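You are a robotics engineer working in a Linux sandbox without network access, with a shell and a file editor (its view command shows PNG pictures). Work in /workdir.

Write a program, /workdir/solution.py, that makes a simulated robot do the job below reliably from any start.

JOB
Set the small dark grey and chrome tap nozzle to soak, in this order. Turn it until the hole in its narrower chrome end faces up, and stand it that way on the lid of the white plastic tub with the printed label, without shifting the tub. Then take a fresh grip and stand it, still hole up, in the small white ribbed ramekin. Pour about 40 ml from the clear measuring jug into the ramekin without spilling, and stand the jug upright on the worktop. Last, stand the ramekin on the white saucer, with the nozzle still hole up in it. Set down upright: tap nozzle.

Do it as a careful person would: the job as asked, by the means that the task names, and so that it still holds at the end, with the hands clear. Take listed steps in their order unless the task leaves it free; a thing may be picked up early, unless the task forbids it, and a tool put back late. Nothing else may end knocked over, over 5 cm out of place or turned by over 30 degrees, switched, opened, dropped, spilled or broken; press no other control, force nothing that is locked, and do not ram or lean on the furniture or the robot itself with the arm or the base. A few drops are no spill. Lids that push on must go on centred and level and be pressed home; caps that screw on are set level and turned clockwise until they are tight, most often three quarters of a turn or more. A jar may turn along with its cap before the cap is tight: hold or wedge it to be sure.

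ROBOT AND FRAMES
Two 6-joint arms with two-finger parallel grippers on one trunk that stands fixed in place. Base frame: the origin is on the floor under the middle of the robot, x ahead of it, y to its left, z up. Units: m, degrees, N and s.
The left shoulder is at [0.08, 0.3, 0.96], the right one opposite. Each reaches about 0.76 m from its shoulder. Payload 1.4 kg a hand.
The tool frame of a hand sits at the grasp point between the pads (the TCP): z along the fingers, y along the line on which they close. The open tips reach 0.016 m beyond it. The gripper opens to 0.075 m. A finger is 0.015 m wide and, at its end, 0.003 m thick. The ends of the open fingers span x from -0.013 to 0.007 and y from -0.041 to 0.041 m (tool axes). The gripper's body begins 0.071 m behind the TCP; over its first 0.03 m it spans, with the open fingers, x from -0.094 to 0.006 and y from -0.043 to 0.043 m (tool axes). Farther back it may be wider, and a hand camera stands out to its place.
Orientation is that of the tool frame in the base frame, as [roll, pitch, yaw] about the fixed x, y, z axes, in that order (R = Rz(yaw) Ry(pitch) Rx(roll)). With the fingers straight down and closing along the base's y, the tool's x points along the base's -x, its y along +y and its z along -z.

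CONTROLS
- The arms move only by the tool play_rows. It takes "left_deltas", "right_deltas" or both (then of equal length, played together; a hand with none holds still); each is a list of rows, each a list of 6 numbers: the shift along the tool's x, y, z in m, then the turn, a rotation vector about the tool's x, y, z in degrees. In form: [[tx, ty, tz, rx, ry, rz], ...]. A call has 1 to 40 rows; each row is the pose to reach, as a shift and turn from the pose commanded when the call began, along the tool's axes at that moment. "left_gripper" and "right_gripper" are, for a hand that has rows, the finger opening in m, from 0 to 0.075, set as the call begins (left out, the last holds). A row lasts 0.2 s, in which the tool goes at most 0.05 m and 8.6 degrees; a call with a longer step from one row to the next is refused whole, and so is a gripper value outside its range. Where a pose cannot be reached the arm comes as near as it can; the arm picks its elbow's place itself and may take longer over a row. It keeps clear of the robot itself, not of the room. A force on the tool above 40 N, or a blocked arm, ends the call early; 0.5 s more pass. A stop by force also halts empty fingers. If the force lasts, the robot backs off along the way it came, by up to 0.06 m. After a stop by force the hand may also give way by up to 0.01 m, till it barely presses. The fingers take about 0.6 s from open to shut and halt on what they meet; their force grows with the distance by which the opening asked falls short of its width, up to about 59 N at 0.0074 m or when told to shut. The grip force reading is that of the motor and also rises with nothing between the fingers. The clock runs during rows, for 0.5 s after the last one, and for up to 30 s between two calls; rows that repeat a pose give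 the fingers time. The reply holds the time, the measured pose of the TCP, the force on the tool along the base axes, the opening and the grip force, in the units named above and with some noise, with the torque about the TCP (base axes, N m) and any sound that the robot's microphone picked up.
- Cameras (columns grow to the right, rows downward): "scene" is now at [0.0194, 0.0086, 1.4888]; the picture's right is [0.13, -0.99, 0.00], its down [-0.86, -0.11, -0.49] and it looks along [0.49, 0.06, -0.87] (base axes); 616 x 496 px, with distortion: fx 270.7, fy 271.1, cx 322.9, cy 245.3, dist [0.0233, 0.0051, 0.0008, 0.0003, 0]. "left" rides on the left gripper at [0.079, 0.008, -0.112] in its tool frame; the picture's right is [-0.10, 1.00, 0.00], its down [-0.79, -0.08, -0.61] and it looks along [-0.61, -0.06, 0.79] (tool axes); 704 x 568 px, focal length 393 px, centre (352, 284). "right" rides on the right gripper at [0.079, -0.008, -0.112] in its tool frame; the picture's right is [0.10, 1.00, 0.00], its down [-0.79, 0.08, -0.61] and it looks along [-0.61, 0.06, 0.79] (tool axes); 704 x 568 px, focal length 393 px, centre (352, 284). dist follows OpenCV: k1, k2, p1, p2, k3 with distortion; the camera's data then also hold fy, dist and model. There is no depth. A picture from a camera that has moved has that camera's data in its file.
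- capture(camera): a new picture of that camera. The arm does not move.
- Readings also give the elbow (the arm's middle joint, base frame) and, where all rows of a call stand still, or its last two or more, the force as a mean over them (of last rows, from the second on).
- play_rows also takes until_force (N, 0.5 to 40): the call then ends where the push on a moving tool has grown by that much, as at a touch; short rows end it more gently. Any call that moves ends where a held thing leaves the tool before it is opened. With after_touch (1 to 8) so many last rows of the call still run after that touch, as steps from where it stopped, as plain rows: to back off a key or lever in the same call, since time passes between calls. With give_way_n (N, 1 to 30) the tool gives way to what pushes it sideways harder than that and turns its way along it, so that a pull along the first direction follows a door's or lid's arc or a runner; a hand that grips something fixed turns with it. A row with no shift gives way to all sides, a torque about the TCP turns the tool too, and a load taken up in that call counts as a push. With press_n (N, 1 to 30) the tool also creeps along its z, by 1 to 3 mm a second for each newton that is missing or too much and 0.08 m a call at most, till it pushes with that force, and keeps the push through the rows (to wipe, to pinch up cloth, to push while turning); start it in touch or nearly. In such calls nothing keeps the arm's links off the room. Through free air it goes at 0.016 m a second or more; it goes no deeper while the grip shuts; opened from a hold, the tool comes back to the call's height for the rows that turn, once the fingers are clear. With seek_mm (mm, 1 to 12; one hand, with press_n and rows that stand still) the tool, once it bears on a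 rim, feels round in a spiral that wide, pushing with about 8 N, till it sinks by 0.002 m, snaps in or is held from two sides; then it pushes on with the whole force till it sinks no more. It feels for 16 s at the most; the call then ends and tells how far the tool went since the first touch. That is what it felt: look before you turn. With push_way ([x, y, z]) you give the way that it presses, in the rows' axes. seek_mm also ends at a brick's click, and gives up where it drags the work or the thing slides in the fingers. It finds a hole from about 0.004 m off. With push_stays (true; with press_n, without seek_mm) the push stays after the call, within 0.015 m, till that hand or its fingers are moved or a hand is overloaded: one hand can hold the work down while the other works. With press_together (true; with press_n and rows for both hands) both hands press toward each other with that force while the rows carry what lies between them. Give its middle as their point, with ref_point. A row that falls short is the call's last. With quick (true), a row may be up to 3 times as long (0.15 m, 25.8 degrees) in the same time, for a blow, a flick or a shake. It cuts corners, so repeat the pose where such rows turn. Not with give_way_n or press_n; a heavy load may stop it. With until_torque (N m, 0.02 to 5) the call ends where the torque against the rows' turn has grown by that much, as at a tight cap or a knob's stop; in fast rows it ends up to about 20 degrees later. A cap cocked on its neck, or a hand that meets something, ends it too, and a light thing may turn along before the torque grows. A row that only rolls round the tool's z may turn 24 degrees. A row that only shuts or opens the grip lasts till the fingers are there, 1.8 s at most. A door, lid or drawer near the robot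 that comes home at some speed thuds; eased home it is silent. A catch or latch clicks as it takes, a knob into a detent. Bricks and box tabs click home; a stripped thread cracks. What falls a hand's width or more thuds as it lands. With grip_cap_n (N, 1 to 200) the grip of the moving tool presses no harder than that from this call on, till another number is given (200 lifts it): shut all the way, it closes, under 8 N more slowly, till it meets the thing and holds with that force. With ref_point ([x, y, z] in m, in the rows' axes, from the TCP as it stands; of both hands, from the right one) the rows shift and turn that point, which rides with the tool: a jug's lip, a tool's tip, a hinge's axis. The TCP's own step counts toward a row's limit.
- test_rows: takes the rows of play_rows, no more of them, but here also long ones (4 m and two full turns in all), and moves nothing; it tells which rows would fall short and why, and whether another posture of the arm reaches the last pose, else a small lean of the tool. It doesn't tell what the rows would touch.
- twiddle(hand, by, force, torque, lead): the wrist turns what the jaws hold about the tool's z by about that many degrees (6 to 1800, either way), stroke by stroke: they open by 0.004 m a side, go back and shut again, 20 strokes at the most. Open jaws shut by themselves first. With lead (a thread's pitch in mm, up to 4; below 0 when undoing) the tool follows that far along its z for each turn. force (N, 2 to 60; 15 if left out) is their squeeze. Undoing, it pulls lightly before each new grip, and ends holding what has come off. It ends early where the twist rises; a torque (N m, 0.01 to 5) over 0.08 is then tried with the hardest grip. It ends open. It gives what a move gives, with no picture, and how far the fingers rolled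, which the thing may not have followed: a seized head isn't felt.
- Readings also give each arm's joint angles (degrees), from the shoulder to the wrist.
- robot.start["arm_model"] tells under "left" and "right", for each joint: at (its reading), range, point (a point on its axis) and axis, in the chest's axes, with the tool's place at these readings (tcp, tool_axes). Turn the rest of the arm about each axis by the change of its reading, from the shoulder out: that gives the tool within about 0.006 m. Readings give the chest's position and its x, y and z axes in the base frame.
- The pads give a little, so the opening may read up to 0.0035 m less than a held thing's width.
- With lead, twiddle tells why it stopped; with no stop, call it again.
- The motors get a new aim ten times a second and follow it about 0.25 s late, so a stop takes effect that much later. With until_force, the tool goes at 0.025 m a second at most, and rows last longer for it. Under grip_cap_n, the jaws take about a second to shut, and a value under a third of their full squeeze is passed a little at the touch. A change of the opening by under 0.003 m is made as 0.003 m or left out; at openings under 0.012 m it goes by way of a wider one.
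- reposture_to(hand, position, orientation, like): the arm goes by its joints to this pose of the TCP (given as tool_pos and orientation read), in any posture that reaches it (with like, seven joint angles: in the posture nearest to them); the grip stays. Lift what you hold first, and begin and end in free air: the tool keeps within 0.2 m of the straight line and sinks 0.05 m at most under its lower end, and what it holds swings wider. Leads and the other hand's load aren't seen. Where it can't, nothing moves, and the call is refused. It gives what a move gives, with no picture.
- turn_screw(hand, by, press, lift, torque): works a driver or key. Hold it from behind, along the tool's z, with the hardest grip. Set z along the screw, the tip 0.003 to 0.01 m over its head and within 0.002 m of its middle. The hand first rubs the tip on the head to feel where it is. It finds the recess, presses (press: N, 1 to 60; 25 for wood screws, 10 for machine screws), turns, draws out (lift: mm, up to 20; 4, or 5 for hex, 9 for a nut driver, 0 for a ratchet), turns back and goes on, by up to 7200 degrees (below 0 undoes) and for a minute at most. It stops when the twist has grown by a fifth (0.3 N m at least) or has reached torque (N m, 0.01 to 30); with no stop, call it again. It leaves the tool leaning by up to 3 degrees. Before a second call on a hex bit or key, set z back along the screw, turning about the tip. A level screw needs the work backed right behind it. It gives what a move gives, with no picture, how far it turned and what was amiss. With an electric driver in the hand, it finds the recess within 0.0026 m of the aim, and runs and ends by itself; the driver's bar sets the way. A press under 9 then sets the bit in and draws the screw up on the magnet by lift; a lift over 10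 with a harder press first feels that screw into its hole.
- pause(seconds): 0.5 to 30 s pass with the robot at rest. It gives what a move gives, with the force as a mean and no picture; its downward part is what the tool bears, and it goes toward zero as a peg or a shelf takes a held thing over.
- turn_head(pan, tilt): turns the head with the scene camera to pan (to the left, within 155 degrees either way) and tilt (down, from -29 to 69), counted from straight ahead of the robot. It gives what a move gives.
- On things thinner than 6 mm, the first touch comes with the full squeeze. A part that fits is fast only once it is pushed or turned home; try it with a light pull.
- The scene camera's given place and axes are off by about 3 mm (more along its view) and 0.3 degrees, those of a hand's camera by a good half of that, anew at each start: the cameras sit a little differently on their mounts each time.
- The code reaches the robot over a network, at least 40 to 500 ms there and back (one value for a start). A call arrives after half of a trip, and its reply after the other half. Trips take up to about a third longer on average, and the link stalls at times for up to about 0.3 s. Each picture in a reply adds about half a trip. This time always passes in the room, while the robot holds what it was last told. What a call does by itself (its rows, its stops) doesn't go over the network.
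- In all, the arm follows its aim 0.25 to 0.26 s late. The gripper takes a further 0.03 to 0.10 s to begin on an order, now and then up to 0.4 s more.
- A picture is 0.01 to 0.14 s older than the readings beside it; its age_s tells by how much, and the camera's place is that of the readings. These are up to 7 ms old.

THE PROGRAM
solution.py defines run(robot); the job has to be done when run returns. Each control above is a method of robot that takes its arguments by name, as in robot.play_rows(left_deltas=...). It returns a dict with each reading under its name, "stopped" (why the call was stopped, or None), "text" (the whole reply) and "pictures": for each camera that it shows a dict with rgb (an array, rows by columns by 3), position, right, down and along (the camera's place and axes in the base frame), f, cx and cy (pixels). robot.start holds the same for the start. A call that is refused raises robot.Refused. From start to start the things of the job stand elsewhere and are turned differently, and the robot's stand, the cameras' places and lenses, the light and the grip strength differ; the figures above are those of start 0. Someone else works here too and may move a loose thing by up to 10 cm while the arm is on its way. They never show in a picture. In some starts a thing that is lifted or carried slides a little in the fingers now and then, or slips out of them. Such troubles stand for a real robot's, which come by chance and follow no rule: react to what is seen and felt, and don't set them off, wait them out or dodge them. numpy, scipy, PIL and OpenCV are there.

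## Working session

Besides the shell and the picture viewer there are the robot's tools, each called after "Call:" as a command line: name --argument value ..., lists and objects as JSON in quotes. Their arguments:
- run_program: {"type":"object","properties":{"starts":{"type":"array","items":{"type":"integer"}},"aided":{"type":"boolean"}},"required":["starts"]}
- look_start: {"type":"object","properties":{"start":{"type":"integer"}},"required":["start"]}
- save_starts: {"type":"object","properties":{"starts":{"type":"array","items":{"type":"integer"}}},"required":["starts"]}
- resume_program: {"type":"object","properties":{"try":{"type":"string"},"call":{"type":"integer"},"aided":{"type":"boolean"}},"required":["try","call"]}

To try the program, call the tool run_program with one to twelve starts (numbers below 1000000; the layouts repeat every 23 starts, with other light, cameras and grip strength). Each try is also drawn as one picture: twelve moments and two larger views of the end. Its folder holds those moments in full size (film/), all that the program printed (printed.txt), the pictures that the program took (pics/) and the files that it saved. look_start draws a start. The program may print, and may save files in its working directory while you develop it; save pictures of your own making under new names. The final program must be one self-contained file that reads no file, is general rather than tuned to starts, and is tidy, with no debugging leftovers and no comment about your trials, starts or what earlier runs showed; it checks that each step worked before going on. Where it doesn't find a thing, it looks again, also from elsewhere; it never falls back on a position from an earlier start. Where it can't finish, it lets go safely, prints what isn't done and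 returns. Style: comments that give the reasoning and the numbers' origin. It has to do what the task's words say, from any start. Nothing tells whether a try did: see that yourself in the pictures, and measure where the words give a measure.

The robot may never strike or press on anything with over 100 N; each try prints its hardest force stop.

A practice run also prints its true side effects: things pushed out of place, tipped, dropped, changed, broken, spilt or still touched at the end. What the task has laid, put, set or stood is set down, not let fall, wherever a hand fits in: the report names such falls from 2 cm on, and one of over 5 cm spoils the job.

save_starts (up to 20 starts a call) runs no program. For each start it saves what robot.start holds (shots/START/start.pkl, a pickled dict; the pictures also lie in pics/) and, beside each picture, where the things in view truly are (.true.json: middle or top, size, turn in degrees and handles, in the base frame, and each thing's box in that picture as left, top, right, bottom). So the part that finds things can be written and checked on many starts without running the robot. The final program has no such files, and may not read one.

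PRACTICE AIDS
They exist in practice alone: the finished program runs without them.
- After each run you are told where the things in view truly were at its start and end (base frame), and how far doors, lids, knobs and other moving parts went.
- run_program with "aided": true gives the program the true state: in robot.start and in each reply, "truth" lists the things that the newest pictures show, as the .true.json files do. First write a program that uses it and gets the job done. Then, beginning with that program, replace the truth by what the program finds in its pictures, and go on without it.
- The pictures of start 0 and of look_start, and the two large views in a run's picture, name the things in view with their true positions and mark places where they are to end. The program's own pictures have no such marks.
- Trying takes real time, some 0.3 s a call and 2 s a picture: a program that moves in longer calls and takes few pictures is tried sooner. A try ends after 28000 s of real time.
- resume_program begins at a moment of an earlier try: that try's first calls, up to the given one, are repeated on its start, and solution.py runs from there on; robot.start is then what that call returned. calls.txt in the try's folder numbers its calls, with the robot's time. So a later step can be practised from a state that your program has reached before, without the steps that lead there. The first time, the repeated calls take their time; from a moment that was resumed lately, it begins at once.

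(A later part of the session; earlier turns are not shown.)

```bash
cd /workdir && cat src/p5_motion.py
```

```text
# ---------------------------------------------------------------- moving
# The joints are springs with friction, so a command has to lead the posture that is wanted:
# by the load's torque over the stiffness, by the friction in the direction of travel, and by
# whatever else the last move showed. Both figures were fitted to commands against readings.

STIFFNESS = np.array([80, 80, 80, 10, 10, 10])  # N m a radian
FRICTION = np.array([0.16, 0.15, 0.42, 0.36, 0.14, 0.24]) * DEG
FRICTION_BY_REACH = np.array([0, 1.2, 0, 0, 0, 0]) * DEG  # more for each metre that the wrist is out
FLEX = 0.12 * DEG  # how much each newton of load may bend an arm without the readings telling
BRISK, CALM, GENTLE = (0.03, 6 * DEG), (0.012, 3 * DEG), (0.004, 1.5 * DEG)  # the most that a row goes
PARKED = np.array([-85, -10, 85, 70, 90, 0]) * DEG  # swung outward, out of the head's view
ALOFT = WORKTOP + 0.2  # a hand above this clears the jug, the tallest thing about
OTHER = {"left": "right", "right": "left"}


Taken = namedtuple("Taken", "pose floor opening width")  # where a load stood; the finger gap before and after


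class Trouble(Exception):
    """A step did not work out; the text tells why."""


def paced(path, pace):
    """Rows along a path of poses, which speed up and slow down smoothly."""
    steps = difference(path[1:], path[:-1])
    costs = np.maximum(np.linalg.norm(steps[:, :3], axis=1) / pace[0], np.linalg.norm(steps[:, 3:], axis=1) / pace[1])
    walked = np.append(0, np.cumsum(costs + 1e-9))
    ramp = min(3, int(walked[-1]))  # rows of speeding up, and as many of slowing down
    count = int(np.ceil(walked[-1])) + ramp
    speeds = np.minimum(np.minimum(np.arange(1, count + 1), np.arange(count, 0, -1)), ramp + 1)
    places = np.interp(np.cumsum(speeds) / speeds.sum() * walked[-1], walked, np.arange(len(path)))
    before = np.minimum(places.astype(int), len(steps) - 1)
    return nudge(path[before], steps[before] * (places - before)[:, None])


def apart(body, other):
    """The least distance between two sets of balls; the first may be a stack of sets."""
    (centres, radii), (places, sizes) = body, other
    least = np.inf
    for place, size in zip(places, sizes):
        least = np.minimum(least, (np.linalg.norm(centres - place, axis=-1) - radii).min(-1) - size)
    return least


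def cheapest_way(cost, start, goal):
    """The chain of neighbouring cells with the least sum of costs, as rows of indices; and that sum."""
    total = np.full(cost.shape, np.inf)
    total[goal] = 0
    for _ in range(2 * sum(cost.shape)):
        total = np.minimum(total, minimum_filter(total, 3) + cost)
    steps = np.stack(grid(*[[-1, 0, 1]] * cost.ndim), -1)
    chain = [start]
    while 0 < total[tuple(chain[-1])] < np.inf:
        near = np.clip(chain[-1] + steps, 0, np.array(cost.shape) - 1)
        chain.append(near[total[tuple(near.T)].argmin()])
    return np.array(chain), total[start]


class Rig:
    """The robot, moved in true poses: the world model turns them into what the arms should read."""

    def __init__(self, robot):
        self.robot = robot
        self.readings = dict(robot.start)
        self.world = World({hand: inverse(self.read(hand)) @ View(hand, robot.start["pictures"][hand]).given
                            for hand in SIDE})
        self.aim = {hand: self.q(hand) for hand in SIDE}  # the last command, as joint angles
        self.heading = {hand: np.zeros(6) for hand in SIDE}  # the way that each joint last went
        self.rest = {hand: np.zeros(6) for hand in SIDE}  # the lead that load and friction don't explain
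        self.held = {}  # hand: (name of the thing, its pose in the tool frame)
        self.taken = {}  # hand: how its load was taken
        self.swaying = False  # whether an arm has just made more than a gentle move

    def call(self, control, **arguments):
        """Use a control. Raises Trouble if the call is stopped or a load is lost."""
        reply = getattr(self.robot, control)(**arguments)
        self.readings.update(reply)
        stopped = reply.get("stopped") or next((key for key in reply if "out of reach" in key), None)
        for hand in SIDE:
            if stopped and hand + "_deltas" in arguments:
                self.aim[hand] = self.q(hand)  # a stop makes the measured pose the command
                self.heading[hand], self.rest[hand] = np.zeros((2, 6))
            if hand in self.held and self.gap(hand) < self.taken[hand].width / 2:
                below = self.load(hand)
                name, _ = self.held.pop(hand)
                self.world.leave(name, below, WORKTOP)
                raise Trouble(f"the {name} slipped out of the {hand} hand")
        if stopped:
            raise Trouble(f"a move was stopped: {stopped}")
        return reply

    def q(self, hand):
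        return np.array(self.readings[hand + "_joint angles"])[JOINTS] * DEG

    def gap(self, hand):
        return self.readings[hand + "_finger_gap"]

    def read(self, hand):
        angles = np.array(self.readings[hand + "_orientation"]) * DEG
        return shift(self.readings[hand + "_tool_pos"]) @ spin(Z, angles[2]) @ spin(Y, angles[1]) @ spin(X, angles[0])

    def tool(self, hand):
        return self.world.arm(hand, self.q(hand))[0]

    def load(self, hand):
        """The pose of what a hand holds."""
        return self.tool(hand) @ self.held[hand][1]

    # ---- rows

    def give(self, hand, q):
        """The lead that each joint needs for each newton of the load's weight."""
        name, hold = self.held[hand]
        nearby = q[..., None, :] + 1e-4 * np.vstack([np.zeros(6), np.eye(6)])
        heights = origin(forward(hand, nearby)[0] @ hold @ shift(WEIGHTS[name][1] * Z))[..., 2]
        return (heights[..., 1:] - heights[..., :1]) / 1e-4 / STIFFNESS

    def sag(self, hand, q):
        return WEIGHTS[self.held[hand][0]][0] * self.give(hand, q) if hand in self.held else 0 * q

    def command(self, hand, aims, pace, gap=None):
        """Play rows through the given aims. Rows count from the last command, so that is kept track of."""
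        path = forward(hand, np.vstack([self.aim[hand], aims]))[0]
        base, rows = path[0], paced(path, pace)
        self.swaying = pace != GENTLE
        for first in range(0, len(rows), 40):
            deltas = inverse(base) @ rows[first:first + 40]
            arguments = {hand + "_deltas": np.hstack([origin(deltas), rotvec_of(deltas) / DEG]).tolist()}
            if gap is not None:
                arguments[hand + "_gripper"] = gap
            base = base @ deltas[-1]
            self.aim[hand] = aims[-1] if first + 40 >= len(rows) else backward(hand, base)[0]
            self.call("play_rows", **arguments)

    def play(self, hand, way, pace, gap=None, learn=True):
        """Run through joint readings. `learn` takes the miss at the end into the lead of the next move."""
        last = way[-1] - np.vstack([self.q(hand), way])[-6:][0]
        self.heading[hand] = np.where(np.abs(last) > 0.1 * DEG, np.sign(last), self.heading[hand])
        reach = np.linalg.norm((forward(hand, way[-1])[1][2] - arm_base(hand))[:2])
        friction = (FRICTION + FRICTION_BY_REACH * reach) * self.heading[hand]
        aims = way + self.sag(hand, way) + friction + self.rest[hand]
        self.command(hand, np.clip(aims, LOWEST, HIGHEST), pace, gap)
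        miss = way[-1] - self.q(hand)
        if np.linalg.norm(origin(forward(hand, way[-1])[0]) - origin(self.read(hand))) > 0.04:
            self.aim[hand] = self.aim[hand] - miss  # softness doesn't explain that much
            raise Trouble(f"the {hand} hand didn't get where it was sent")
        if learn:  # only a part of it, as friction scatters
            self.rest[hand] = self.rest[hand] + 0.6 * miss

    def postures(self, hand, poses):
        if self.world.ease(hand, poses).min() < -DEG:
            raise Trouble(f"the {hand} arm can't reach where it has to")
        return self.world.readings_for(hand, poses)[0]

    def follow(self, hand, path, pace=CALM, **options):
        self.play(hand, self.postures(hand, path), pace, **options)

    def slide(self, hand, goal, pace=CALM, **options):
        """Go straight to a pose."""
        self.follow(hand, blend(self.tool(hand), goal, 9)[1:], pace, **options)

    def settle(self, hand, goal, within=0.002, tries=3):
        """Correct what sag and friction leave of the way to a pose."""
        for _ in range(tries):
            miss = difference(goal, self.tool(hand))
            if np.linalg.norm(miss[:3]) < within and np.linalg.norm(miss[3:]) < within / 0.1:
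                break
            self.slide(hand, goal, GENTLE)

    def grip(self, hand, gap, force=200):
        self.call("play_rows", **{hand + "_deltas": [[0.0] * 6] * 2, hand + "_gripper": gap, "grip_cap_n": force})

    # ---- keeping clear

    def body(self, hand, q, gap, load=None):
        """An arm with its hand and load, as the centres and radii of balls."""
        tool, joints = self.world.arm(hand, q)
        parts = hand_balls(gap)
        if load:
            name, hold = load
            parts = np.vstack([parts, np.column_stack([carry(hold, LOADS[name][:, :3]), LOADS[name][:, 3]])])
        centres, radii = arm_balls(joints)
        return np.concatenate([carry(tool, parts[:, :3]), centres], -2), np.append(parts[:, 3], radii)

    def parked(self, hand):
        return np.abs(self.q(hand) - PARKED).max() < 10 * DEG

    def room(self, hand, q, gap, load=None, ignore=()):
        """How far an arm at the readings q stays from the things, the worktop and the other arm."""
        body = self.body(hand, q, gap, load)
        room = self.world.room(*body, ignore)
        other = OTHER[hand]
        if not self.parked(other):
            room = np.minimum(room, apart(body, self.body(other, self.q(other), self.gap(other), self.held.get(other))))
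        return room

    def comfort(self, hand, poses, gap, wanted, ignore=(), load=None):
        """1 for poses with 15 degrees left at each joint and the wanted room; below 0 for impossible ones."""
        score = np.minimum(self.world.ease(hand, poses) / (15 * DEG), 1.0)
        able = score > 0
        if able.any():
            room = self.room(hand, self.world.readings_for(hand, poses[able])[0], gap, load, ignore)
            score[able] = np.minimum(score[able], room / wanted)
        return score

    # ---- ways through the room

    def go(self, hand, ways, pace, gap=None, wide=0.03):
        """Take the first of several ways that keeps `wide` clear, but for its ends, or else the clearest."""
        best = np.inf, None
        for way in ways:
            room = self.room(hand, way, max(self.gap(hand), gap or 0), self.held.get(hand))
            gone = np.append(0, np.cumsum(np.abs(np.diff(way, axis=0)).max(1)))
            wanted = np.minimum(wide, np.minimum(room[0] + 0.06 * gone, room[-1] + 0.06 * (gone[-1] - gone)))
            lack = (wanted - room).max()
            if lack < best[0]:
                best = lack, way
            if lack < 0.004:
                break
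        if best[0] > 0.75 * wide:
            raise Trouble(f"the {hand} arm finds no clear way")
        self.play(hand, best[1], pace, gap)

    def tipped_back(self, hand, q, height):
        """The posture with the shoulder tipped back until the hand and its load are above a height."""
        postures = q - np.arange(0, max(q[1] - LOWEST[1] - 8 * DEG, DEG), 2 * DEG)[:, None] * np.eye(6)[1]
        centres, radii = self.body(hand, postures, OPEN, self.held.get(hand))
        lowest = (centres[..., 2] - radii)[:, :-6].min(-1)  # the last six balls are the arm's
        return postures[np.argmax(np.minimum(lowest, height))]

    def swing(self, hand, goal, pace=BRISK, gap=None):
        """Go by the joints to a posture, lifting the arm over whatever is in the way."""
        def ways(start):
            for height in (0, *(ALOFT + np.arange(-0.1, 0.11, 0.04))):
                corners = [start, self.tipped_back(hand, start, height), self.tipped_back(hand, goal, height), goal]
                yield np.vstack([np.linspace(a, b, 20) for a, b in zip(corners, corners[1:]) if (a != b).any()])

        self.rest[hand] = np.zeros(6)
        self.go(hand, ways(self.q(hand)), pace, gap)

    def travel(self, hand, goal, pace=BRISK, gap=None):
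        self.swing(hand, self.postures(hand, goal), pace, gap)

    def route(self, hand, load, start, goal, ignore=()):
        """A way for an upright load between two poses, round things rather than over them. Also its cost."""
        whole = difference(goal, start)
        count = int(np.ceil(max(np.linalg.norm(whole[:3]) / 0.02, np.linalg.norm(whole[3:]) / (10 * DEG), 1)))
        sideways = level(azimuth_of(whole[:3]) + np.pi / 2)

        def poses(along, aside, up, twist):  # in cells of 2 cm, 1.5 cm and 10 degrees
            off = np.column_stack([0.02 * (aside - 6)[:, None] * sideways + 0.015 * up[:, None] * Z, (twist - 3)[:, None] * 10 * DEG * Z])
            return nudge(nudge(start, along[:, None] / count * whole), off) @ inverse(load[1])

        shape = count + 1, 13, 8, 7
        _, aside, up, twist = cells = grid(*map(np.arange, shape))
        comfort = self.comfort(hand, poses(*cells), 0.01, 0.03, ["worktop", *ignore], load)
        cost = 1 + 2.5 * up + 0.1 * (np.abs(aside - 6) + np.abs(twist - 3)) + 100 * (1 - comfort) ** 2
        cost[comfort < 0.1] = np.inf
        chain, total = cheapest_way(cost.reshape(shape), (0, 6, 0, 3), (count, 6, 0, 3))
        chain = np.pad(chain, [(2, 2), (0, 0)], "edge")
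        return poses(*gaussian_filter1d(chain.astype(float), 0.6, 0, mode="nearest").T), total

    def ferry(self, hand, goal, ignore=()):
        path, cost = self.route(hand, self.held[hand], self.load(hand), goal, ignore)
        if not np.isfinite(cost):
            raise Trouble(f"there is no clear way for the {self.held[hand][0]}")
        self.follow(hand, path)

    def park(self, hand):
        if not self.parked(hand):
            self.swing(hand, PARKED)

    # ---- taking and setting down

    def take(self, hand, name, widths, force, hold=None):
        """Shut the fingers on a part whose width should read between two figures."""
        opening = self.gap(hand)
        self.grip(hand, 0.0, force)
        if DEBUG: print('gap', self.gap(hand), SHOW(name))
        if not widths[0] <= self.gap(hand) <= widths[1]:
            self.grip(hand, opening)
            raise Trouble(f"the fingers missed the {name}")
        pose = self.world.pose(name)
        self.taken[hand] = Taken(pose, self.world.floor.pop(name), opening, self.gap(hand))
        self.held[hand] = name, inverse(self.tool(hand)) @ pose if hold is None else hold
        self.world.loosen((hand, "joints"), FLEX * WEIGHTS[name][0])

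    def lift(self, hand, height):
        """Raise a load straight up to a height above where it stood."""
        goal = raised_by(self.taken[hand].pose[2, 3] + height - self.load(hand)[2, 3], self.tool(hand))
        self.slide(hand, goal, GENTLE)
        self.settle(hand, goal, 0.004, 2)

    def set_down(self, hand, place, floor):
        """Lower a load till it stands, which it should in the pose `place`, and let go of it."""
        name, hold = self.held[hand]
        goal = place @ inverse(hold)
        self.slide(hand, raised_by(0.022, goal))
        self.settle(hand, raised_by(0.022, goal), 0.004)
        self.slide(hand, raised_by(0.012, goal), GENTLE)
        self.settle(hand, raised_by(0.012, goal), 0.0025, 2)
        self.slide(hand, goal, GENTLE, learn=False)
        # The force readings are too rough to feel the touch. But the arm is soft, so it stays behind
        # once the load stands. Easing its lead presses straight down, where a lower aim would shove.
        for _ in range(6):
            above = self.load(hand)[2, 3] - place[2, 3]
            q = self.world.readings_for(hand, raised_by(above, goal))[0]
            give = self.give(hand, q)
            self.play(hand, q[None] - 0.005 * give / (STIFFNESS * give ** 2).sum(), GENTLE, learn=False)
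            if DEBUG: print('   press', (origin(self.load(hand)) - origin(place)) * 1e3, round(above * 1e3, 1))
            if self.load(hand)[2, 3] - place[2, 3] > above - 0.0015:
                break
        else:
            raise Trouble(f"the {name} met nothing to stand on")
        if above > (0.025 if name == "jug" else 0.012):  # only the jug's handle is long enough to slide that far
            raise Trouble(f"something is in the {name}'s way")
        # Slacken the arm first, or it would spring when the fingers open.
        stood = self.load(hand)
        del self.held[hand]
        self.heading[hand], self.rest[hand] = np.zeros((2, 6))
        self.world.loosen((hand, "joints"), FLEX * WEIGHTS[name][0])
        self.play(hand, self.q(hand)[None], GENTLE, learn=False)
        self.grip(hand, self.taken[hand].opening + 0.004)
        if DEBUG: print('stood', origin(stood), angle_between(stood[:3, 2], Z) / DEG, SHOW(name))
        self.world.leave(name, stood, floor)
        self.withdraw(hand)

    def withdraw(self, hand, distance=0.05):
        """Take the hand off a thing: back along the fingers or upward, whichever way is clearest."""
        tool = self.tool(hand)
        ways = unit(-tool[:3, 2] + np.array([0, 0.5, 1, 3, 30])[:, None] * Z)
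        paths = shift(ways[:, None] * np.linspace(0, distance, 9)[1:, None]) @ tool
        able = np.cumprod(self.world.ease(hand, paths) > 0, -1).sum(-1)
        room = self.room(hand, self.world.readings_for(hand, paths)[0], self.gap(hand), self.held.get(hand))
        best = np.argmax(0.002 * able + np.minimum(room, 0.004).mean(-1) - 0.0003 * np.arange(len(ways)))
        if DEBUG and best: print('   withdraw', best, able, np.minimum(room, 0.004).mean(-1) * 1e3)
        if able[best]:
            self.follow(hand, paths[best, :able[best]])

    # ---- pictures

    def view(self, camera):
        """A new picture, with the robot's own parts and its loads masked out."""
        if self.swaying and camera != "scene":  # by up to 15 mm, which dies away in 0.6 s
            self.swaying = False
            self.call("pause", seconds=0.7)
        view = View(camera, self.call("capture", camera=camera)["pictures"][camera])
        view.q = None if camera == "scene" else self.q(camera)
        view.pose = self.world.camera(view, self.world.x)
        for hand in SIDE:
            tool, joints = self.world.arm(hand, self.q(hand))
            parts = [carry(tool, part) for part in hand_parts(self.gap(hand))]
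            if hand != camera:
                cube = 0.045 * np.stack(grid([-1, 1], [-1, 1], [-1, 1]), -1)
                chain = [arm_base(hand), *joints, origin(tool @ shift([-0.044, 0, -0.11]))]
                parts += [np.vstack([a + cube, b + cube]) for a, b in zip(chain, chain[1:])]
            for part in parts:
                view.free &= 1 - view.cover(part, 5)
        view.with_loads = view.free.copy()
        for hand, (name, _) in self.held.items():
            view.free &= 1 - view.cover(carry(self.load(hand), BODIES[name][::4]), 8)
        return view

    def check_hold(self, hand, view, point=None, least=0.0, enough=FOUND):
        """Measure how a load sits in the fingers by now: it droops, and it may slide.

        Given a point of the load, only that point's shift counts, and only if it exceeds `least`.
        """
        name, hold = self.held[hand]
        found = fit_hold(view, self.tool(hand), name, hold, enough)
        if point is not None:
            off = (carry(found, [point]) - carry(hold, [point]))[0]
            found = shift(off * (np.linalg.norm(off) > least)) @ hold
            if DEBUG and np.linalg.norm(off) > least: print('   slid', off * 1e3)
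        self.held[hand] = name, found

    def vantages(self, hand, target, distance, pitch, azimuth=None):
        """Tool poses whose camera looks at a point, and how far each is from the one asked for."""
        if azimuth is None:
            azimuth = azimuth_of(target - arm_base(hand))
        aside, steeper, farther = grid(np.arange(-60, 61, 15) * DEG, np.arange(-18, 37, 6) * DEG, [0, 0.04, 0.08, 0.14])
        ray = np.array([-0.3, 0, 0.954])  # the middle of the picture's part that the fingers leave free
        eye = origin(self.world.mounts[hand]) + (distance + farther[:, None]) * ray
        poses = shift(target) @ pointing(azimuth + aside, pitch + steeper) @ shift(-eye)
        return poses, 0.3 * np.abs(aside) + np.abs(steeper) + 2.5 * farther

    def look(self, hand, target, distance, pitch=25 * DEG, azimuth=None):
        """Bring a hand's camera before a point and take a picture."""
        poses, cost = self.vantages(hand, target, distance, pitch, azimuth)
        comfort = self.comfort(hand, poses, OPEN, 0.07, load=self.held.get(hand))
        if comfort.max() < 0.3:
            raise Trouble(f"the {hand} hand can't get a view")
        best = poses[np.argmin(cost + 10 * np.maximum(0.5 - comfort, 0))]
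        self.travel(hand, best, *((CALM, None) if hand in self.held else (BRISK, OPEN)))
        return self.view(hand)
```

```bash
cd /workdir && cat src/p6_nozzle.py src/p7_jug.py
```

```text
# ---------------------------------------------------------------- keeping track of the white things

WORK_AREA = np.array([0.6, -0.05, WORKTOP]), (0.3, 0.52)  # middle and half widths of the worktop within reach
MOVED = 0.13  # someone may shift a thing by 10 cm


def seat(world, name):
    """The middle of the surface on which a white thing bears another."""
    return world.where(name) + SEATS[name] * Z


def seek(world, view, name, middle, half):
    """Take a white thing's place from a picture. Tells whether it was found."""
    place = find_white(world, view, name, middle, half)
    if place is not None:
        world.put(name, place, middle[2])
    return place is not None


def survey(rig, names):
    """Seek white things with the head, the idle arms being out of its view."""
    world = rig.world
    for hand in set(SIDE) - set(rig.held):
        rig.park(hand)
    for pan, tilt in ((0, 52), (-15, 44), (15, 44)):
        rig.call("turn_head", pan=pan, tilt=tilt)
        view = rig.view("scene")
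        seen = world.see(view)
        names = [name for name in names if not seen.get(name)]
        for name in names:
            world.floor.pop(name, None)
        for name in set(seen) - set(names):
            if not seen[name]:  # not asked for, but it seems to have been moved
                seek(world, view, name, world.where(name), MOVED)
        names = [name for name in names if not seek(world, view, name, *WORK_AREA)]
        world.see(view)
        if not names:
            return
    if names != ["ramekin"] or "saucer" not in world.floor:
        raise Trouble("can't find the " + " or the ".join(names))
    world.put("ramekin", world.where("saucer")[:2], seat(world, "saucer")[2])  # there it shows only from close by


def spot(rig, view, name):
    """Whether a picture shows a white thing, at its place or moved from it."""
    world = rig.world
    if world.see(view).get(name):
        return True
    regions = [(world.where(name) * [1, 1, 0] + WORKTOP * Z, MOVED)]
    if name == "ramekin" and "saucer" in world.floor:
        regions.append((seat(world, "saucer"), 0.03))
    return any(seek(world, view, name, *region) and world.see(view).get(name) for region in regions)


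def visit(rig, hand, name, distance=0.25, pitch=25 * DEG):
    """Have a close look at a white thing, wherever it is by now. Returns the picture."""
    for _ in range(3):
        before = rig.world.where(name)
        view = rig.look(hand, before + RINGS[name][-1][1] / 2 * Z, distance, pitch)
        if not spot(rig, view, name):
            survey(rig, [name])
        elif np.linalg.norm(rig.world.where(name) - before) < 0.04:
            return view
    raise Trouble(f"can't get a clear view of the {name}")


def prepare(rig):
    """Clear the head's view, find the vessels, and learn how each camera sits."""
    for hand in SIDE:
        rig.play(hand, np.linspace(rig.q(hand), rig.tipped_back(hand, rig.q(hand), ALOFT), 9), BRISK, OPEN)
        rig.park(hand)
    survey(rig, ["bowl", "saucer", "tub", "ramekin"])  # the large ones first: they could pass for a small one
    for hand in SIDE:
        rig.world.see_fingers(View(hand, rig.call("capture", camera=hand)["pictures"][hand]), rig.gap(hand))
    orient(rig, "left")
    sight_jug(rig, "left")


def orient(rig, hand):
    """Learn an arm's errors from a wide view: among several things, one that was moved can't mislead."""
    world = rig.world
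    slot = world.slot[hand, "joints"]
    for distance in (0.38, 0.44, 0.34):
        if world.covariance[slot[3], slot[3]] < (1.5 * DEG) ** 2:
            return
        names = ["tub", "saucer", "bowl" if hand == "right" else "ramekin"]
        world.see(rig.look(hand, np.mean([world.where(name) for name in names], 0), distance, 30 * DEG))


def in_place(rig, hand, name):
    """Check from where the hand is that nobody has moved a thing; the head looks if the hand can't."""
    world = rig.world
    before = world.where(name)
    for camera in (hand, "scene"):
        seen = world.see(rig.view(camera), name)
        there = seen.get(name, seen.get(world.host) if name == "nozzle" else None)
        if DEBUG and (not there or not all(seen.values())): print('  confirm', name, camera, seen, (world.where(name) - before)[:2] * 1e3)
        if np.linalg.norm(world.where(name) - before) > 0.015:
            return False
        if there:
            return True
    return there is None  # hidden from both: then only the touch will tell


def reach_for(rig, hand, name, grip, gap, back):
    """Bring the open hand to a grip on a thing; back(distance, pose) tells the way that it comes."""
    world = rig.world
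    rig.travel(hand, back(0.05, world.pose(name) @ grip), gap=gap)
    if not in_place(rig, hand, name):
        raise Trouble(f"the {name} is not where it was")
    for distance in (0.03, 0.0):
        goal = back(distance, world.pose(name) @ grip)
        rig.slide(hand, goal, GENTLE)
        rig.settle(hand, goal, tries=2)
        if np.linalg.norm(origin(goal) - origin(rig.tool(hand))) > 0.008:
            raise Trouble(f"something keeps the hand from the {name}")
    if DEBUG: d = difference(goal, rig.tool(hand)); print('  at', d[:3] * 1e3, d[3:] / DEG, world.pose(name)[:3, 3], SHOW(name))


def put_back(rig, hand):
    """Set a load down where it was taken, or on the nearest free spot if something stands there by now."""
    name, hold = rig.held[hand]
    place, floor = rig.taken[hand][:2]
    if name == "nozzle":
        rig.travel(hand, drawn_back(0.04, place @ inverse(hold)), CALM)
    else:
        offsets = places_about(np.zeros(3), 0.08, 0.01)
        places = shift(offsets) @ place
        comfort = rig.comfort(hand, places @ inverse(hold), HANDLE_GAP, 0.015, ["worktop"], (name, hold))
        place = places[np.argmax(np.minimum(comfort, 0.6) - 3 * np.linalg.norm(offsets, axis=1))]
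        rig.ferry(hand, raised_by(CARRIED, place))
    rig.set_down(hand, place, floor)


# ---------------------------------------------------------------- the nozzle

NOZZLE_GAP = 0.044  # 6 mm to spare on each side of the thread
THREAD = shift(0.047 * Z)  # where the pads take the nozzle


def nozzle_grip(around, pitch, roll, lying):
    """A grip on the thread, in the nozzle's frame."""
    # A dish lets the tips reach only 6 mm past a lying nozzle's axis. A standing one is taken twice as deep.
    return THREAD @ pointing(around, pitch, roll) @ shift([0, 0, -0.01] if lying else [0.003, 0, -0.004])


def nozzle_views(rig, hand):
    """Pictures of where the nozzle may be, the nearest to its last place first.

    Each comes with what would bear the nozzle there, and with the middle and half width of the region.
    """
    world = rig.world
    last = world.where("nozzle" if "nozzle" in world.floor else "bowl")
    tiles = places_about(last * [1, 1, 0] + WORKTOP * Z, 0.42, 0.14)
    tiles = tiles[(np.abs(tiles - WORK_AREA[0])[:, :2] < WORK_AREA[1]).all(1) & (tiles[:, 0] < 0.7)]  # beyond is clutter
    regions = [(host, seat(world, host), 1.0 if host == world.host else 0.05) for host in RINGS]
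    regions += [(None, tile, -0.01) for tile in tiles]
    for host, middle, size in sorted(regions, key=lambda region: np.linalg.norm((region[1] - last)[:2]) - region[2]):
        if host:
            for distance, pitch in ((0.22, 20 * DEG), (0.2, 2 * DEG)):
                view = visit(rig, hand, host, distance, pitch)
                yield view, host, seat(world, host), {"bowl": 0.026, "ramekin": 0.021, "tub": 0.04, "saucer": 0.056}[host]
        elif rig.comfort(hand, rig.vantages(hand, middle, 0.27, 0.0)[0], OPEN, 0.07).max() > 0.5:
            view = rig.look(hand, middle, 0.27, 0.0)
            world.see(view)
            yield view, None, middle, 0.09


def locate_nozzle(rig, hand):
    """Find the nozzle, and whether it stands or lies. Returns the picture."""
    world = rig.world

    def best_fit(view, host, middle, half):
        found = [(*find_nozzle(world, view, host, middle, half, lying), lying) for lying in (False, True)]
        if DEBUG: print('nozzle', host, middle, [(round(f[0], 2), f[1]) for f in found], SHOW('nozzle'))
        if host and host == world.host:  # a worse view will do for what is known already
            found = [(fits + 0.07 * (lying == world.lying), place, lying) for fits, place, lying in found]
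        return max(found, key=lambda entry: entry[0])

    for view, host, middle, half in nozzle_views(rig, hand):
        fits, place, lying = best_fit(view, host, middle, half)
        found = fits > 0.67  # right fits reach 0.74 and more, those in the wrong attitude 0.65 at most
        if host is None and fits > 0.55:  # gleams on the worktop may pass for it, but they don't stay put
            middle = np.append(place[:2], WORKTOP)
            view = rig.look(hand, middle + 0.02 * Z, 0.2, -15 * DEG)  # from straight above, all of the band shows
            world.see(view)
            fits, place, lying = best_fit(view, None, middle, 0.03)
            found = fits > 0.5 and np.linalg.norm(place[:2] - middle[:2]) < 0.01
        if found:
            world.host, world.lying = host, lying
            world.put("nozzle", place, middle[2])
            world.see(view, "nozzle")
            return view
    raise Trouble("can't find the nozzle")


def standing_poses(rig, hand, point, grips, leans=(0, 3, 6)):
    """For each grip that points along x, the best tool pose to stand the nozzle at a point, and its comfort."""
    # The nozzle may lean a little as it is let go, if that eases the wrist: it topples only from 35 degrees.
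    sides, leans = grid(np.arange(-180, 180, 6) * DEG, np.array(leans) * DEG)
    feet = raised_by(0.018 * np.sin(np.abs(leans)), shift(point) @ spin(Z, sides))
    poses = feet @ spin(Y, leans) @ grips[:, None]
    ways = np.stack([poses, raised_by(0.05, poses), drawn_back(0.03, poses)], -3)
    comfort = np.minimum(rig.comfort(hand, ways[..., 1:, :, :], NOZZLE_GAP, 0.02, ["nozzle"]).min(-1),
                         rig.comfort(hand, poses, NOZZLE_GAP, 0.008, ["nozzle"]))
    aside = np.abs(wrap(sides - azimuth_of(point - arm_base(hand))))
    best = np.argmax(comfort - 0.1 * aside - 3 * np.abs(leans), -1)
    return poses[np.arange(len(best)), best], comfort[np.arange(len(best)), best]


def nozzle_comfort(rig, hand, poses, gap, host=None):
    """How well the open hand can come to the nozzle in each of these poses."""
    ways = drawn_back([0, 0.025, 0.05], poses[..., None, :, :])
    if host:  # a dish leaves little room
        return rig.comfort(hand, ways, gap, 0.004, ["nozzle"]).min(-1)
    # Beside a vessel its thin rim could pass between the hand's balls, unless these keep 4 mm away.
    return 1.5 * rig.comfort(hand, ways, gap, 0.012, ["nozzle"]).min(-1) - 0.5


def plan_nozzle(rig, hand, point):
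    """A grip that suits both taking the nozzle and standing it at a point.

    Returns its comfort, the grip to come with, and the grip as it will be once the jaws have shut.
    """
    world = rig.world
    # In the bowl the hand can only slant with its slim camera side toward the wall, hence both rolls.
    pitch, roll = grid(np.arange(40, 96, 5) * DEG, [0, np.pi]) if world.lying else grid(np.arange(20, 61, 5) * DEG, [0])
    stand = standing_poses(rig, hand, point, nozzle_grip(0 * pitch, pitch, roll, world.lying))[1]
    if world.lying:  # the jaws turn it into line as they shut, so the hand may come a little askew
        around, skew = grid(np.arange(-42, 43, 3) * DEG, np.array([0, -10, 10]) * DEG)
    else:
        around, skew = grid(np.arange(-180, 180, 10) * DEG, [0.0])
    nozzle = world.pose("nozzle")
    grips = nozzle_grip(around, pitch[:, None], roll[:, None], world.lying)
    poses = spin(Z, skew, origin(nozzle @ THREAD)) @ nozzle @ grips
    take = nozzle_comfort(rig, hand, poses, NOZZLE_GAP, world.host)
    aside = around if world.lying else wrap(azimuth_of(poses[..., :3, 2]) - azimuth_of(origin(nozzle) - arm_base(hand)))
    cost = np.abs(skew) + 0.1 * np.abs(aside) + 0.2 * np.abs(pitch - 35 * DEG)[:, None]
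    comfort = np.minimum(take, stand[:, None])
    k, n = np.unravel_index(np.argmax(comfort - cost), cost.shape)
    if DEBUG: print('plan', pitch[k] / DEG, roll[k] / DEG, around[n] / DEG, skew[n] / DEG, take[k, n], stand[k])
    return comfort[k, n], inverse(nozzle) @ poses[k, n], grips[k, n]


def free_nozzle(rig, hand):
    """Lay a nozzle whose thread can't be got at in the open, taking it by its band or by its two ends."""
    world = rig.world
    nozzle = world.pose("nozzle")
    around, slant, roll = grid(np.arange(-60, 61, 10) * DEG, np.arange(-40, 41, 10) * DEG, [0, np.pi])
    by_band = shift(0.01 * Z) @ pointing(around, np.pi / 2 + slant, roll) @ shift(-0.01 * Z)
    by_ends = shift(NOZZLE_LENGTH / 2 * Z) @ pointing(around, np.pi / 2, roll + np.pi / 2) @ shift(-0.008 * Z)
    options = []
    for grips, width in ((by_band, 0.04), (by_ends, NOZZLE_LENGTH)):
        comfort = nozzle_comfort(rig, hand, nozzle @ grips, width + 0.012, world.host)
        best = np.argmax(comfort - 0.2 * (np.abs(around) + np.abs(slant)))
        options.append((comfort[best], grips[best], width))
    comfort, grip, width = max(options, key=lambda option: option[0])
    # The new place has to suit this grip, and then one on the thread.
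    spots = places_about(WORK_AREA[0] - 0.1 * X, (0.08, 0.3), 0.02)  # off the front edge and the clutter
    spots = spots[world.room(spots[:, None], 0.05, ["nozzle", "worktop"]) > 0]
    places = (shift(spots)[:, None] @ spin(Z, np.arange(-180, 180, 30) * DEG) @ LYING).reshape(-1, 4, 4)
    later = places[:, None] @ nozzle_grip(0.0, 70 * DEG, np.array([0, np.pi]), True)
    merit = np.minimum(nozzle_comfort(rig, hand, places @ grip, width + 0.016),
                       nozzle_comfort(rig, hand, later, NOZZLE_GAP).max(-1))
    best = np.argmax(merit - np.linalg.norm(difference(places, nozzle) * six(0.5, 0.1), axis=1))
    if DEBUG: print('free', [o[0] for o in options], origin(places[best]), places[best, :3, 2], merit[best])
    if min(comfort, merit[best]) < 0.1:
        raise Trouble("no grip on the nozzle can be reached")
    reach_for(rig, hand, "nozzle", grip, width + 0.012, drawn_back)
    rig.take(hand, "nozzle", (width - 0.005, width + 0.004), 40)
    world.host = None
    rig.withdraw(hand, 0.04)
    rig.travel(hand, raised_by(0.04, places[best] @ grip), CALM)
    rig.set_down(hand, places[best], WORKTOP)


def stand_nozzle(rig, target):
    """Take the nozzle from where it is, and stand it hole up on the tub or in the ramekin."""
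    world, hand = rig.world, "right"
    rig.park("left")
    orient(rig, hand)
    visit(rig, hand, target)
    locate_nozzle(rig, hand)
    if world.lying and target != "tub":  # the grip that turns it up would not fit into the ramekin
        stand_nozzle(rig, "tub")
    comfort, grip, aligned = plan_nozzle(rig, hand, seat(world, target))
    if comfort < 0.1 and world.lying:
        free_nozzle(rig, hand)
        locate_nozzle(rig, hand)
        comfort, grip, aligned = plan_nozzle(rig, hand, seat(world, target))
    if comfort < 0.1:
        raise Trouble("no grip on the nozzle can be reached")
    reach_for(rig, hand, "nozzle", grip, NOZZLE_GAP, drawn_back)
    rig.take(hand, "nozzle", (0.028, 0.035), 40, inverse(aligned))
    world.host = None
    rig.withdraw(hand, 0.04) if world.lying else rig.lift(hand, 0.03)

    def standing():
        grip = inverse(rig.held[hand][1])
        grip = spin(Z, -azimuth_of(grip[:3, 2])) @ grip
        return standing_poses(rig, hand, seat(world, target), grip[None], range(-15, 16, 3))[0][0]

    for _ in range(3):
        rig.travel(hand, raised_by(0.05, standing()), CALM)
        rig.check_hold(hand, rig.view(hand))
        if DEBUG: print('  est', origin(rig.load(hand) @ shift(0.029 * Z)), angle_between(rig.load(hand)[:3, 2], Z) / DEG, SHOW('nozzle'))
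        if in_place(rig, hand, target):
            break
        visit(rig, hand, target)
    else:
        raise Trouble(f"the {target} won't stay put")
    rig.set_down(hand, standing() @ rig.held[hand][1], seat(world, target)[2])
    if DEBUG: print('left', SHOW('nozzle', target))
    locate_nozzle(rig, hand)
    if world.host != target or world.lying:
        raise Trouble("the nozzle didn't stay standing")


def keep_nozzle_up(rig):
    """See that the nozzle stands hole up in the ramekin, and stand it there again if not. Returns a picture of it."""
    view = locate_nozzle(rig, "right")
    if rig.world.host == "ramekin" and not rig.world.lying:
        return view
    stand_nozzle(rig, "ramekin")
    return visit(rig, "right", "ramekin")
# ---------------------------------------------------------------- the jug

HANDLE_GAP, WALL_GAP = 0.03, 0.022
# The jaws take the handle's bar from the side, one finger passing between it and the jug. This is the
# deepest grip that leaves about a centimetre between that finger's slanting back and the handle's
# bridge, between the palm and the rim, and between the camera and the worktop.
HANDLE_GRIP = shift([0.094, 0, 0.068]) @ pointing(-90 * DEG, 67 * DEG) @ shift(-0.001 * Z)
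CARRIED = 0.03  # low enough to land upright after a slip, high enough not to drag after a slide
LIP_HEIGHT = WORKTOP + 0.072  # 2.6 cm above the ramekin's rim, and just above the nozzle
DRY_TILT = 48 * DEG  # up to this tilt the jug keeps half a litre


def wall_grip(radius, top, around, way, pitch, depth=0.02):
    """A pinch on the wall of a round vessel, in its frame; `way` is 1 or -1 for the way that the hand faces."""
    # A finger is a wedge of 48 degrees. It bears 2 mm behind the middle of where it crosses the rim,
    # and that point is put on the wall.
    ahead = depth * (np.tan(pitch) - np.tan(48 * DEG - pitch)) / 2 + 0.002
    tip = np.stack(np.broadcast_arrays(radius, way * ahead, top - depth), -1)
    return spin(Z, around) @ shift(tip) @ pointing(way * np.pi / 2, pitch) @ shift(-0.016 * Z)


def landing(world, heading):
    """Where the stream is to enter the ramekin: it runs along the gap beside the nozzle, where that is wider."""
    middle, nozzle = world.where("ramekin"), world.where("nozzle")
    aside = level(heading + np.pi / 2)
    off = ((nozzle - middle) * aside).sum(-1, keepdims=True)
    return middle + aside * (off - np.where(off > -0.002, 1, -1) * (RAMEKIN_INSIDE + 0.009)) / 2


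def pouring(spot, heading, tilt):
    """The jug's poses for pouring onto a spot, toward an azimuth. It tilts about its lip, as low as its foot allows."""
    heading, tilt = np.broadcast_arrays(heading, tilt)
    # The stream lands 0 to 1 cm ahead of the lip. While nothing can run, the jug keeps farther off.
    back = 0.01 + 0.07 * np.clip(1 - tilt / DRY_TILT, 0, 1)
    lip = spot + (LIP_HEIGHT - WORKTOP) * Z - back[..., None] * level(heading)
    poses = shift(lip) @ spin(Z, heading + np.pi) @ spin(Y, -tilt) @ shift(-LIP)
    foot = origin(poses @ shift(-JUG_FOOT * X))[..., 2]
    return raised_by(np.maximum(WORKTOP + CARRIED - foot, 0), poses)


def plan_pour(rig, hand, grip):
    """The best azimuth to pour toward with a grip, and its comfort."""
    headings = np.arange(-180, 180, 6) * DEG
    poses = pouring(landing(rig.world, headings[:, None]), headings[:, None], np.arange(0, 91, 10) * DEG) @ grip
    comfort = rig.comfort(hand, poses, 0.01, 0.015, ["jug"], ("jug", inverse(grip))).min(-1)
    natural = azimuth_of(rig.world.where("ramekin") - arm_base(hand)) + azimuth_of(grip[:3, 2])
    best = np.argmax(comfort - 0.2 * np.abs(wrap(headings - natural)))
    return headings[best], comfort[best]


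def sight_jug(rig, hand, aside=0.0):
    """Find the jug's rim from above: where it was last, or else wherever the arm could take it.

    Returns its place, and whether its spout showed well.
    """
    world = rig.world

    def best_fit(middle, distance, half):
        view = rig.look(hand, middle + JUG_HEIGHT * Z, distance, 15 * DEG, azimuth_of(middle - arm_base(hand)) + aside)
        world.see(view)
        return view, *find_jug(world, view, middle, half)

    def guesses():
        if "jug" in world.floor:
            yield world.where("jug")
        for y in (-0.05, -0.25, 0.15):  # from far off the rim is too faint to be sure of
            _, place, rim, _ = best_fit(arm_base(hand) * [1, 1, 0] + [0.42, y, WORKTOP], 0.32, 0.16)
            if DEBUG: print('  jug?', place, rim)
            if rim > 0.45:
                yield np.append(place[:2], WORKTOP)

    for guess in guesses():
        view, place, rim, spout = best_fit(guess, 0.22, MOVED)
        if DEBUG: print('  jug', place, rim, spout, SHOW('jug'))
        if rim > FOUND:
            off = place - world.x[world.slot["jug"]]
            if np.linalg.norm(off[:2]) > 0.005 or abs(wrap(off[2])) > 6 * DEG:
                world.put("jug", place)
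            world.see(view, "jug")
            return place, spout > 0.5
    raise Trouble("can't find the jug")


def locate_jug(rig, hand):
    """Find how the jug stands and is turned. Its spout is faint, so two views have to agree."""
    earlier = []
    for aside in np.array([-15, 25, -45, 5, 50, -30]) * DEG:
        place, clear = sight_jug(rig, hand, aside)
        if clear:
            if any(np.linalg.norm((place - p)[:2]) < 0.02 and abs(wrap(place - p)[2]) < 6 * DEG for p in earlier):
                return
            earlier.append(place)
    raise Trouble("can't make out the jug's spout")


def handle_comfort(rig, hand, poses):
    """How well the hand can take the jug by its handle and lift it, in each of these poses."""
    tools = poses @ HANDLE_GRIP
    ways = np.stack([tools, drawn_back(0.05, tools), raised_by(CARRIED, tools)], -3)
    return rig.comfort(hand, ways, HANDLE_GAP, 0.015, ["jug"]).min(-1)


def plan_turn(rig, hand):
    """A pinch on the jug's rim and a turn that brings the handle to the hand, or as near as one stroke can."""
    world = rig.world
    jug = world.pose("jug")
    turns = np.arange(-180, 181, 5) * DEG
    value = np.minimum(handle_comfort(rig, hand, jug @ spin(Z, turns)), 1.0)
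    side = azimuth_of(origin(jug) - arm_base(hand)) + 100 * DEG  # the middle of the turns that suit the arm
    left = np.abs(wrap(azimuth_of(jug[:3, 0]) + turns - side))
    around, way, pitch = grid(np.arange(-140, 141, 10) * DEG, [-1, 1], np.array([24, 40]) * DEG)
    grips = wall_grip(JUG_RADIUS - 0.002, JUG_HEIGHT, around, way, pitch)
    tools = (jug @ spin(Z, turns)) @ grips[:, None]
    able = rig.comfort(hand, raised_by([0.0, 0.03], tools[..., None, :, :]), WALL_GAP, 0.02, ["jug"]).min(-1)
    handle = carry(raised_by(0.01, jug @ spin(Z, turns)), HANDLE)
    able = np.minimum(able, world.room(handle, 0.01, ["jug"]) / 0.01)
    middle = len(turns) // 2
    for half in (able[:, middle:], able[:, middle::-1]):  # a stroke is as good as its worst part
        half[:] = np.minimum.accumulate(half, 1)
    score = np.minimum(able, 0.6) + 0.5 * np.clip(value, 0, 1) - 0.3 * left - 0.05 * np.abs(turns) - 0.5 * pitch[:, None]
    score[(able < 0.25) | (np.abs(around) < 40 * DEG)[:, None]] = -np.inf  # the handle is in the way there
    k, n = np.unravel_index(np.argmax(score), score.shape)
    if DEBUG: print('turn', around[k] / DEG, way[k], pitch[k] / DEG, turns[n] / DEG, able[k, n], value[n], left[n] / DEG)
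    if not np.isfinite(score[k, n]) or n == middle:
        raise Trouble("the jug's handle can't be turned toward the hand")
    return grips[k], turns[n]


def turn_jug(rig, hand):
    """Pinch the jug's rim, lift it a little and turn it on the spot."""
    world = rig.world
    grip, angle = plan_turn(rig, hand)
    reach_for(rig, hand, "jug", grip, WALL_GAP, raised_by)
    start = world.pose("jug")
    rig.take(hand, "jug", (0.0015, 0.008), 200)
    rig.lift(hand, 0.015)
    rig.follow(hand, raised_by(0.015, start @ spin(Z, np.linspace(0, angle, 24)) @ grip))
    rig.set_down(hand, start @ spin(Z, angle), WORKTOP)


def take_jug(rig, hand):
    world = rig.world
    for _ in range(5):
        locate_jug(rig, hand)
        if handle_comfort(rig, hand, world.pose("jug")) > 0.6:
            reach_for(rig, hand, "jug", HANDLE_GRIP, HANDLE_GAP, drawn_back)
            rig.take(hand, "jug", (0.005, 0.013), 200)
            return
        turn_jug(rig, hand)
    raise Trouble("the jug's handle stays out of reach")
```

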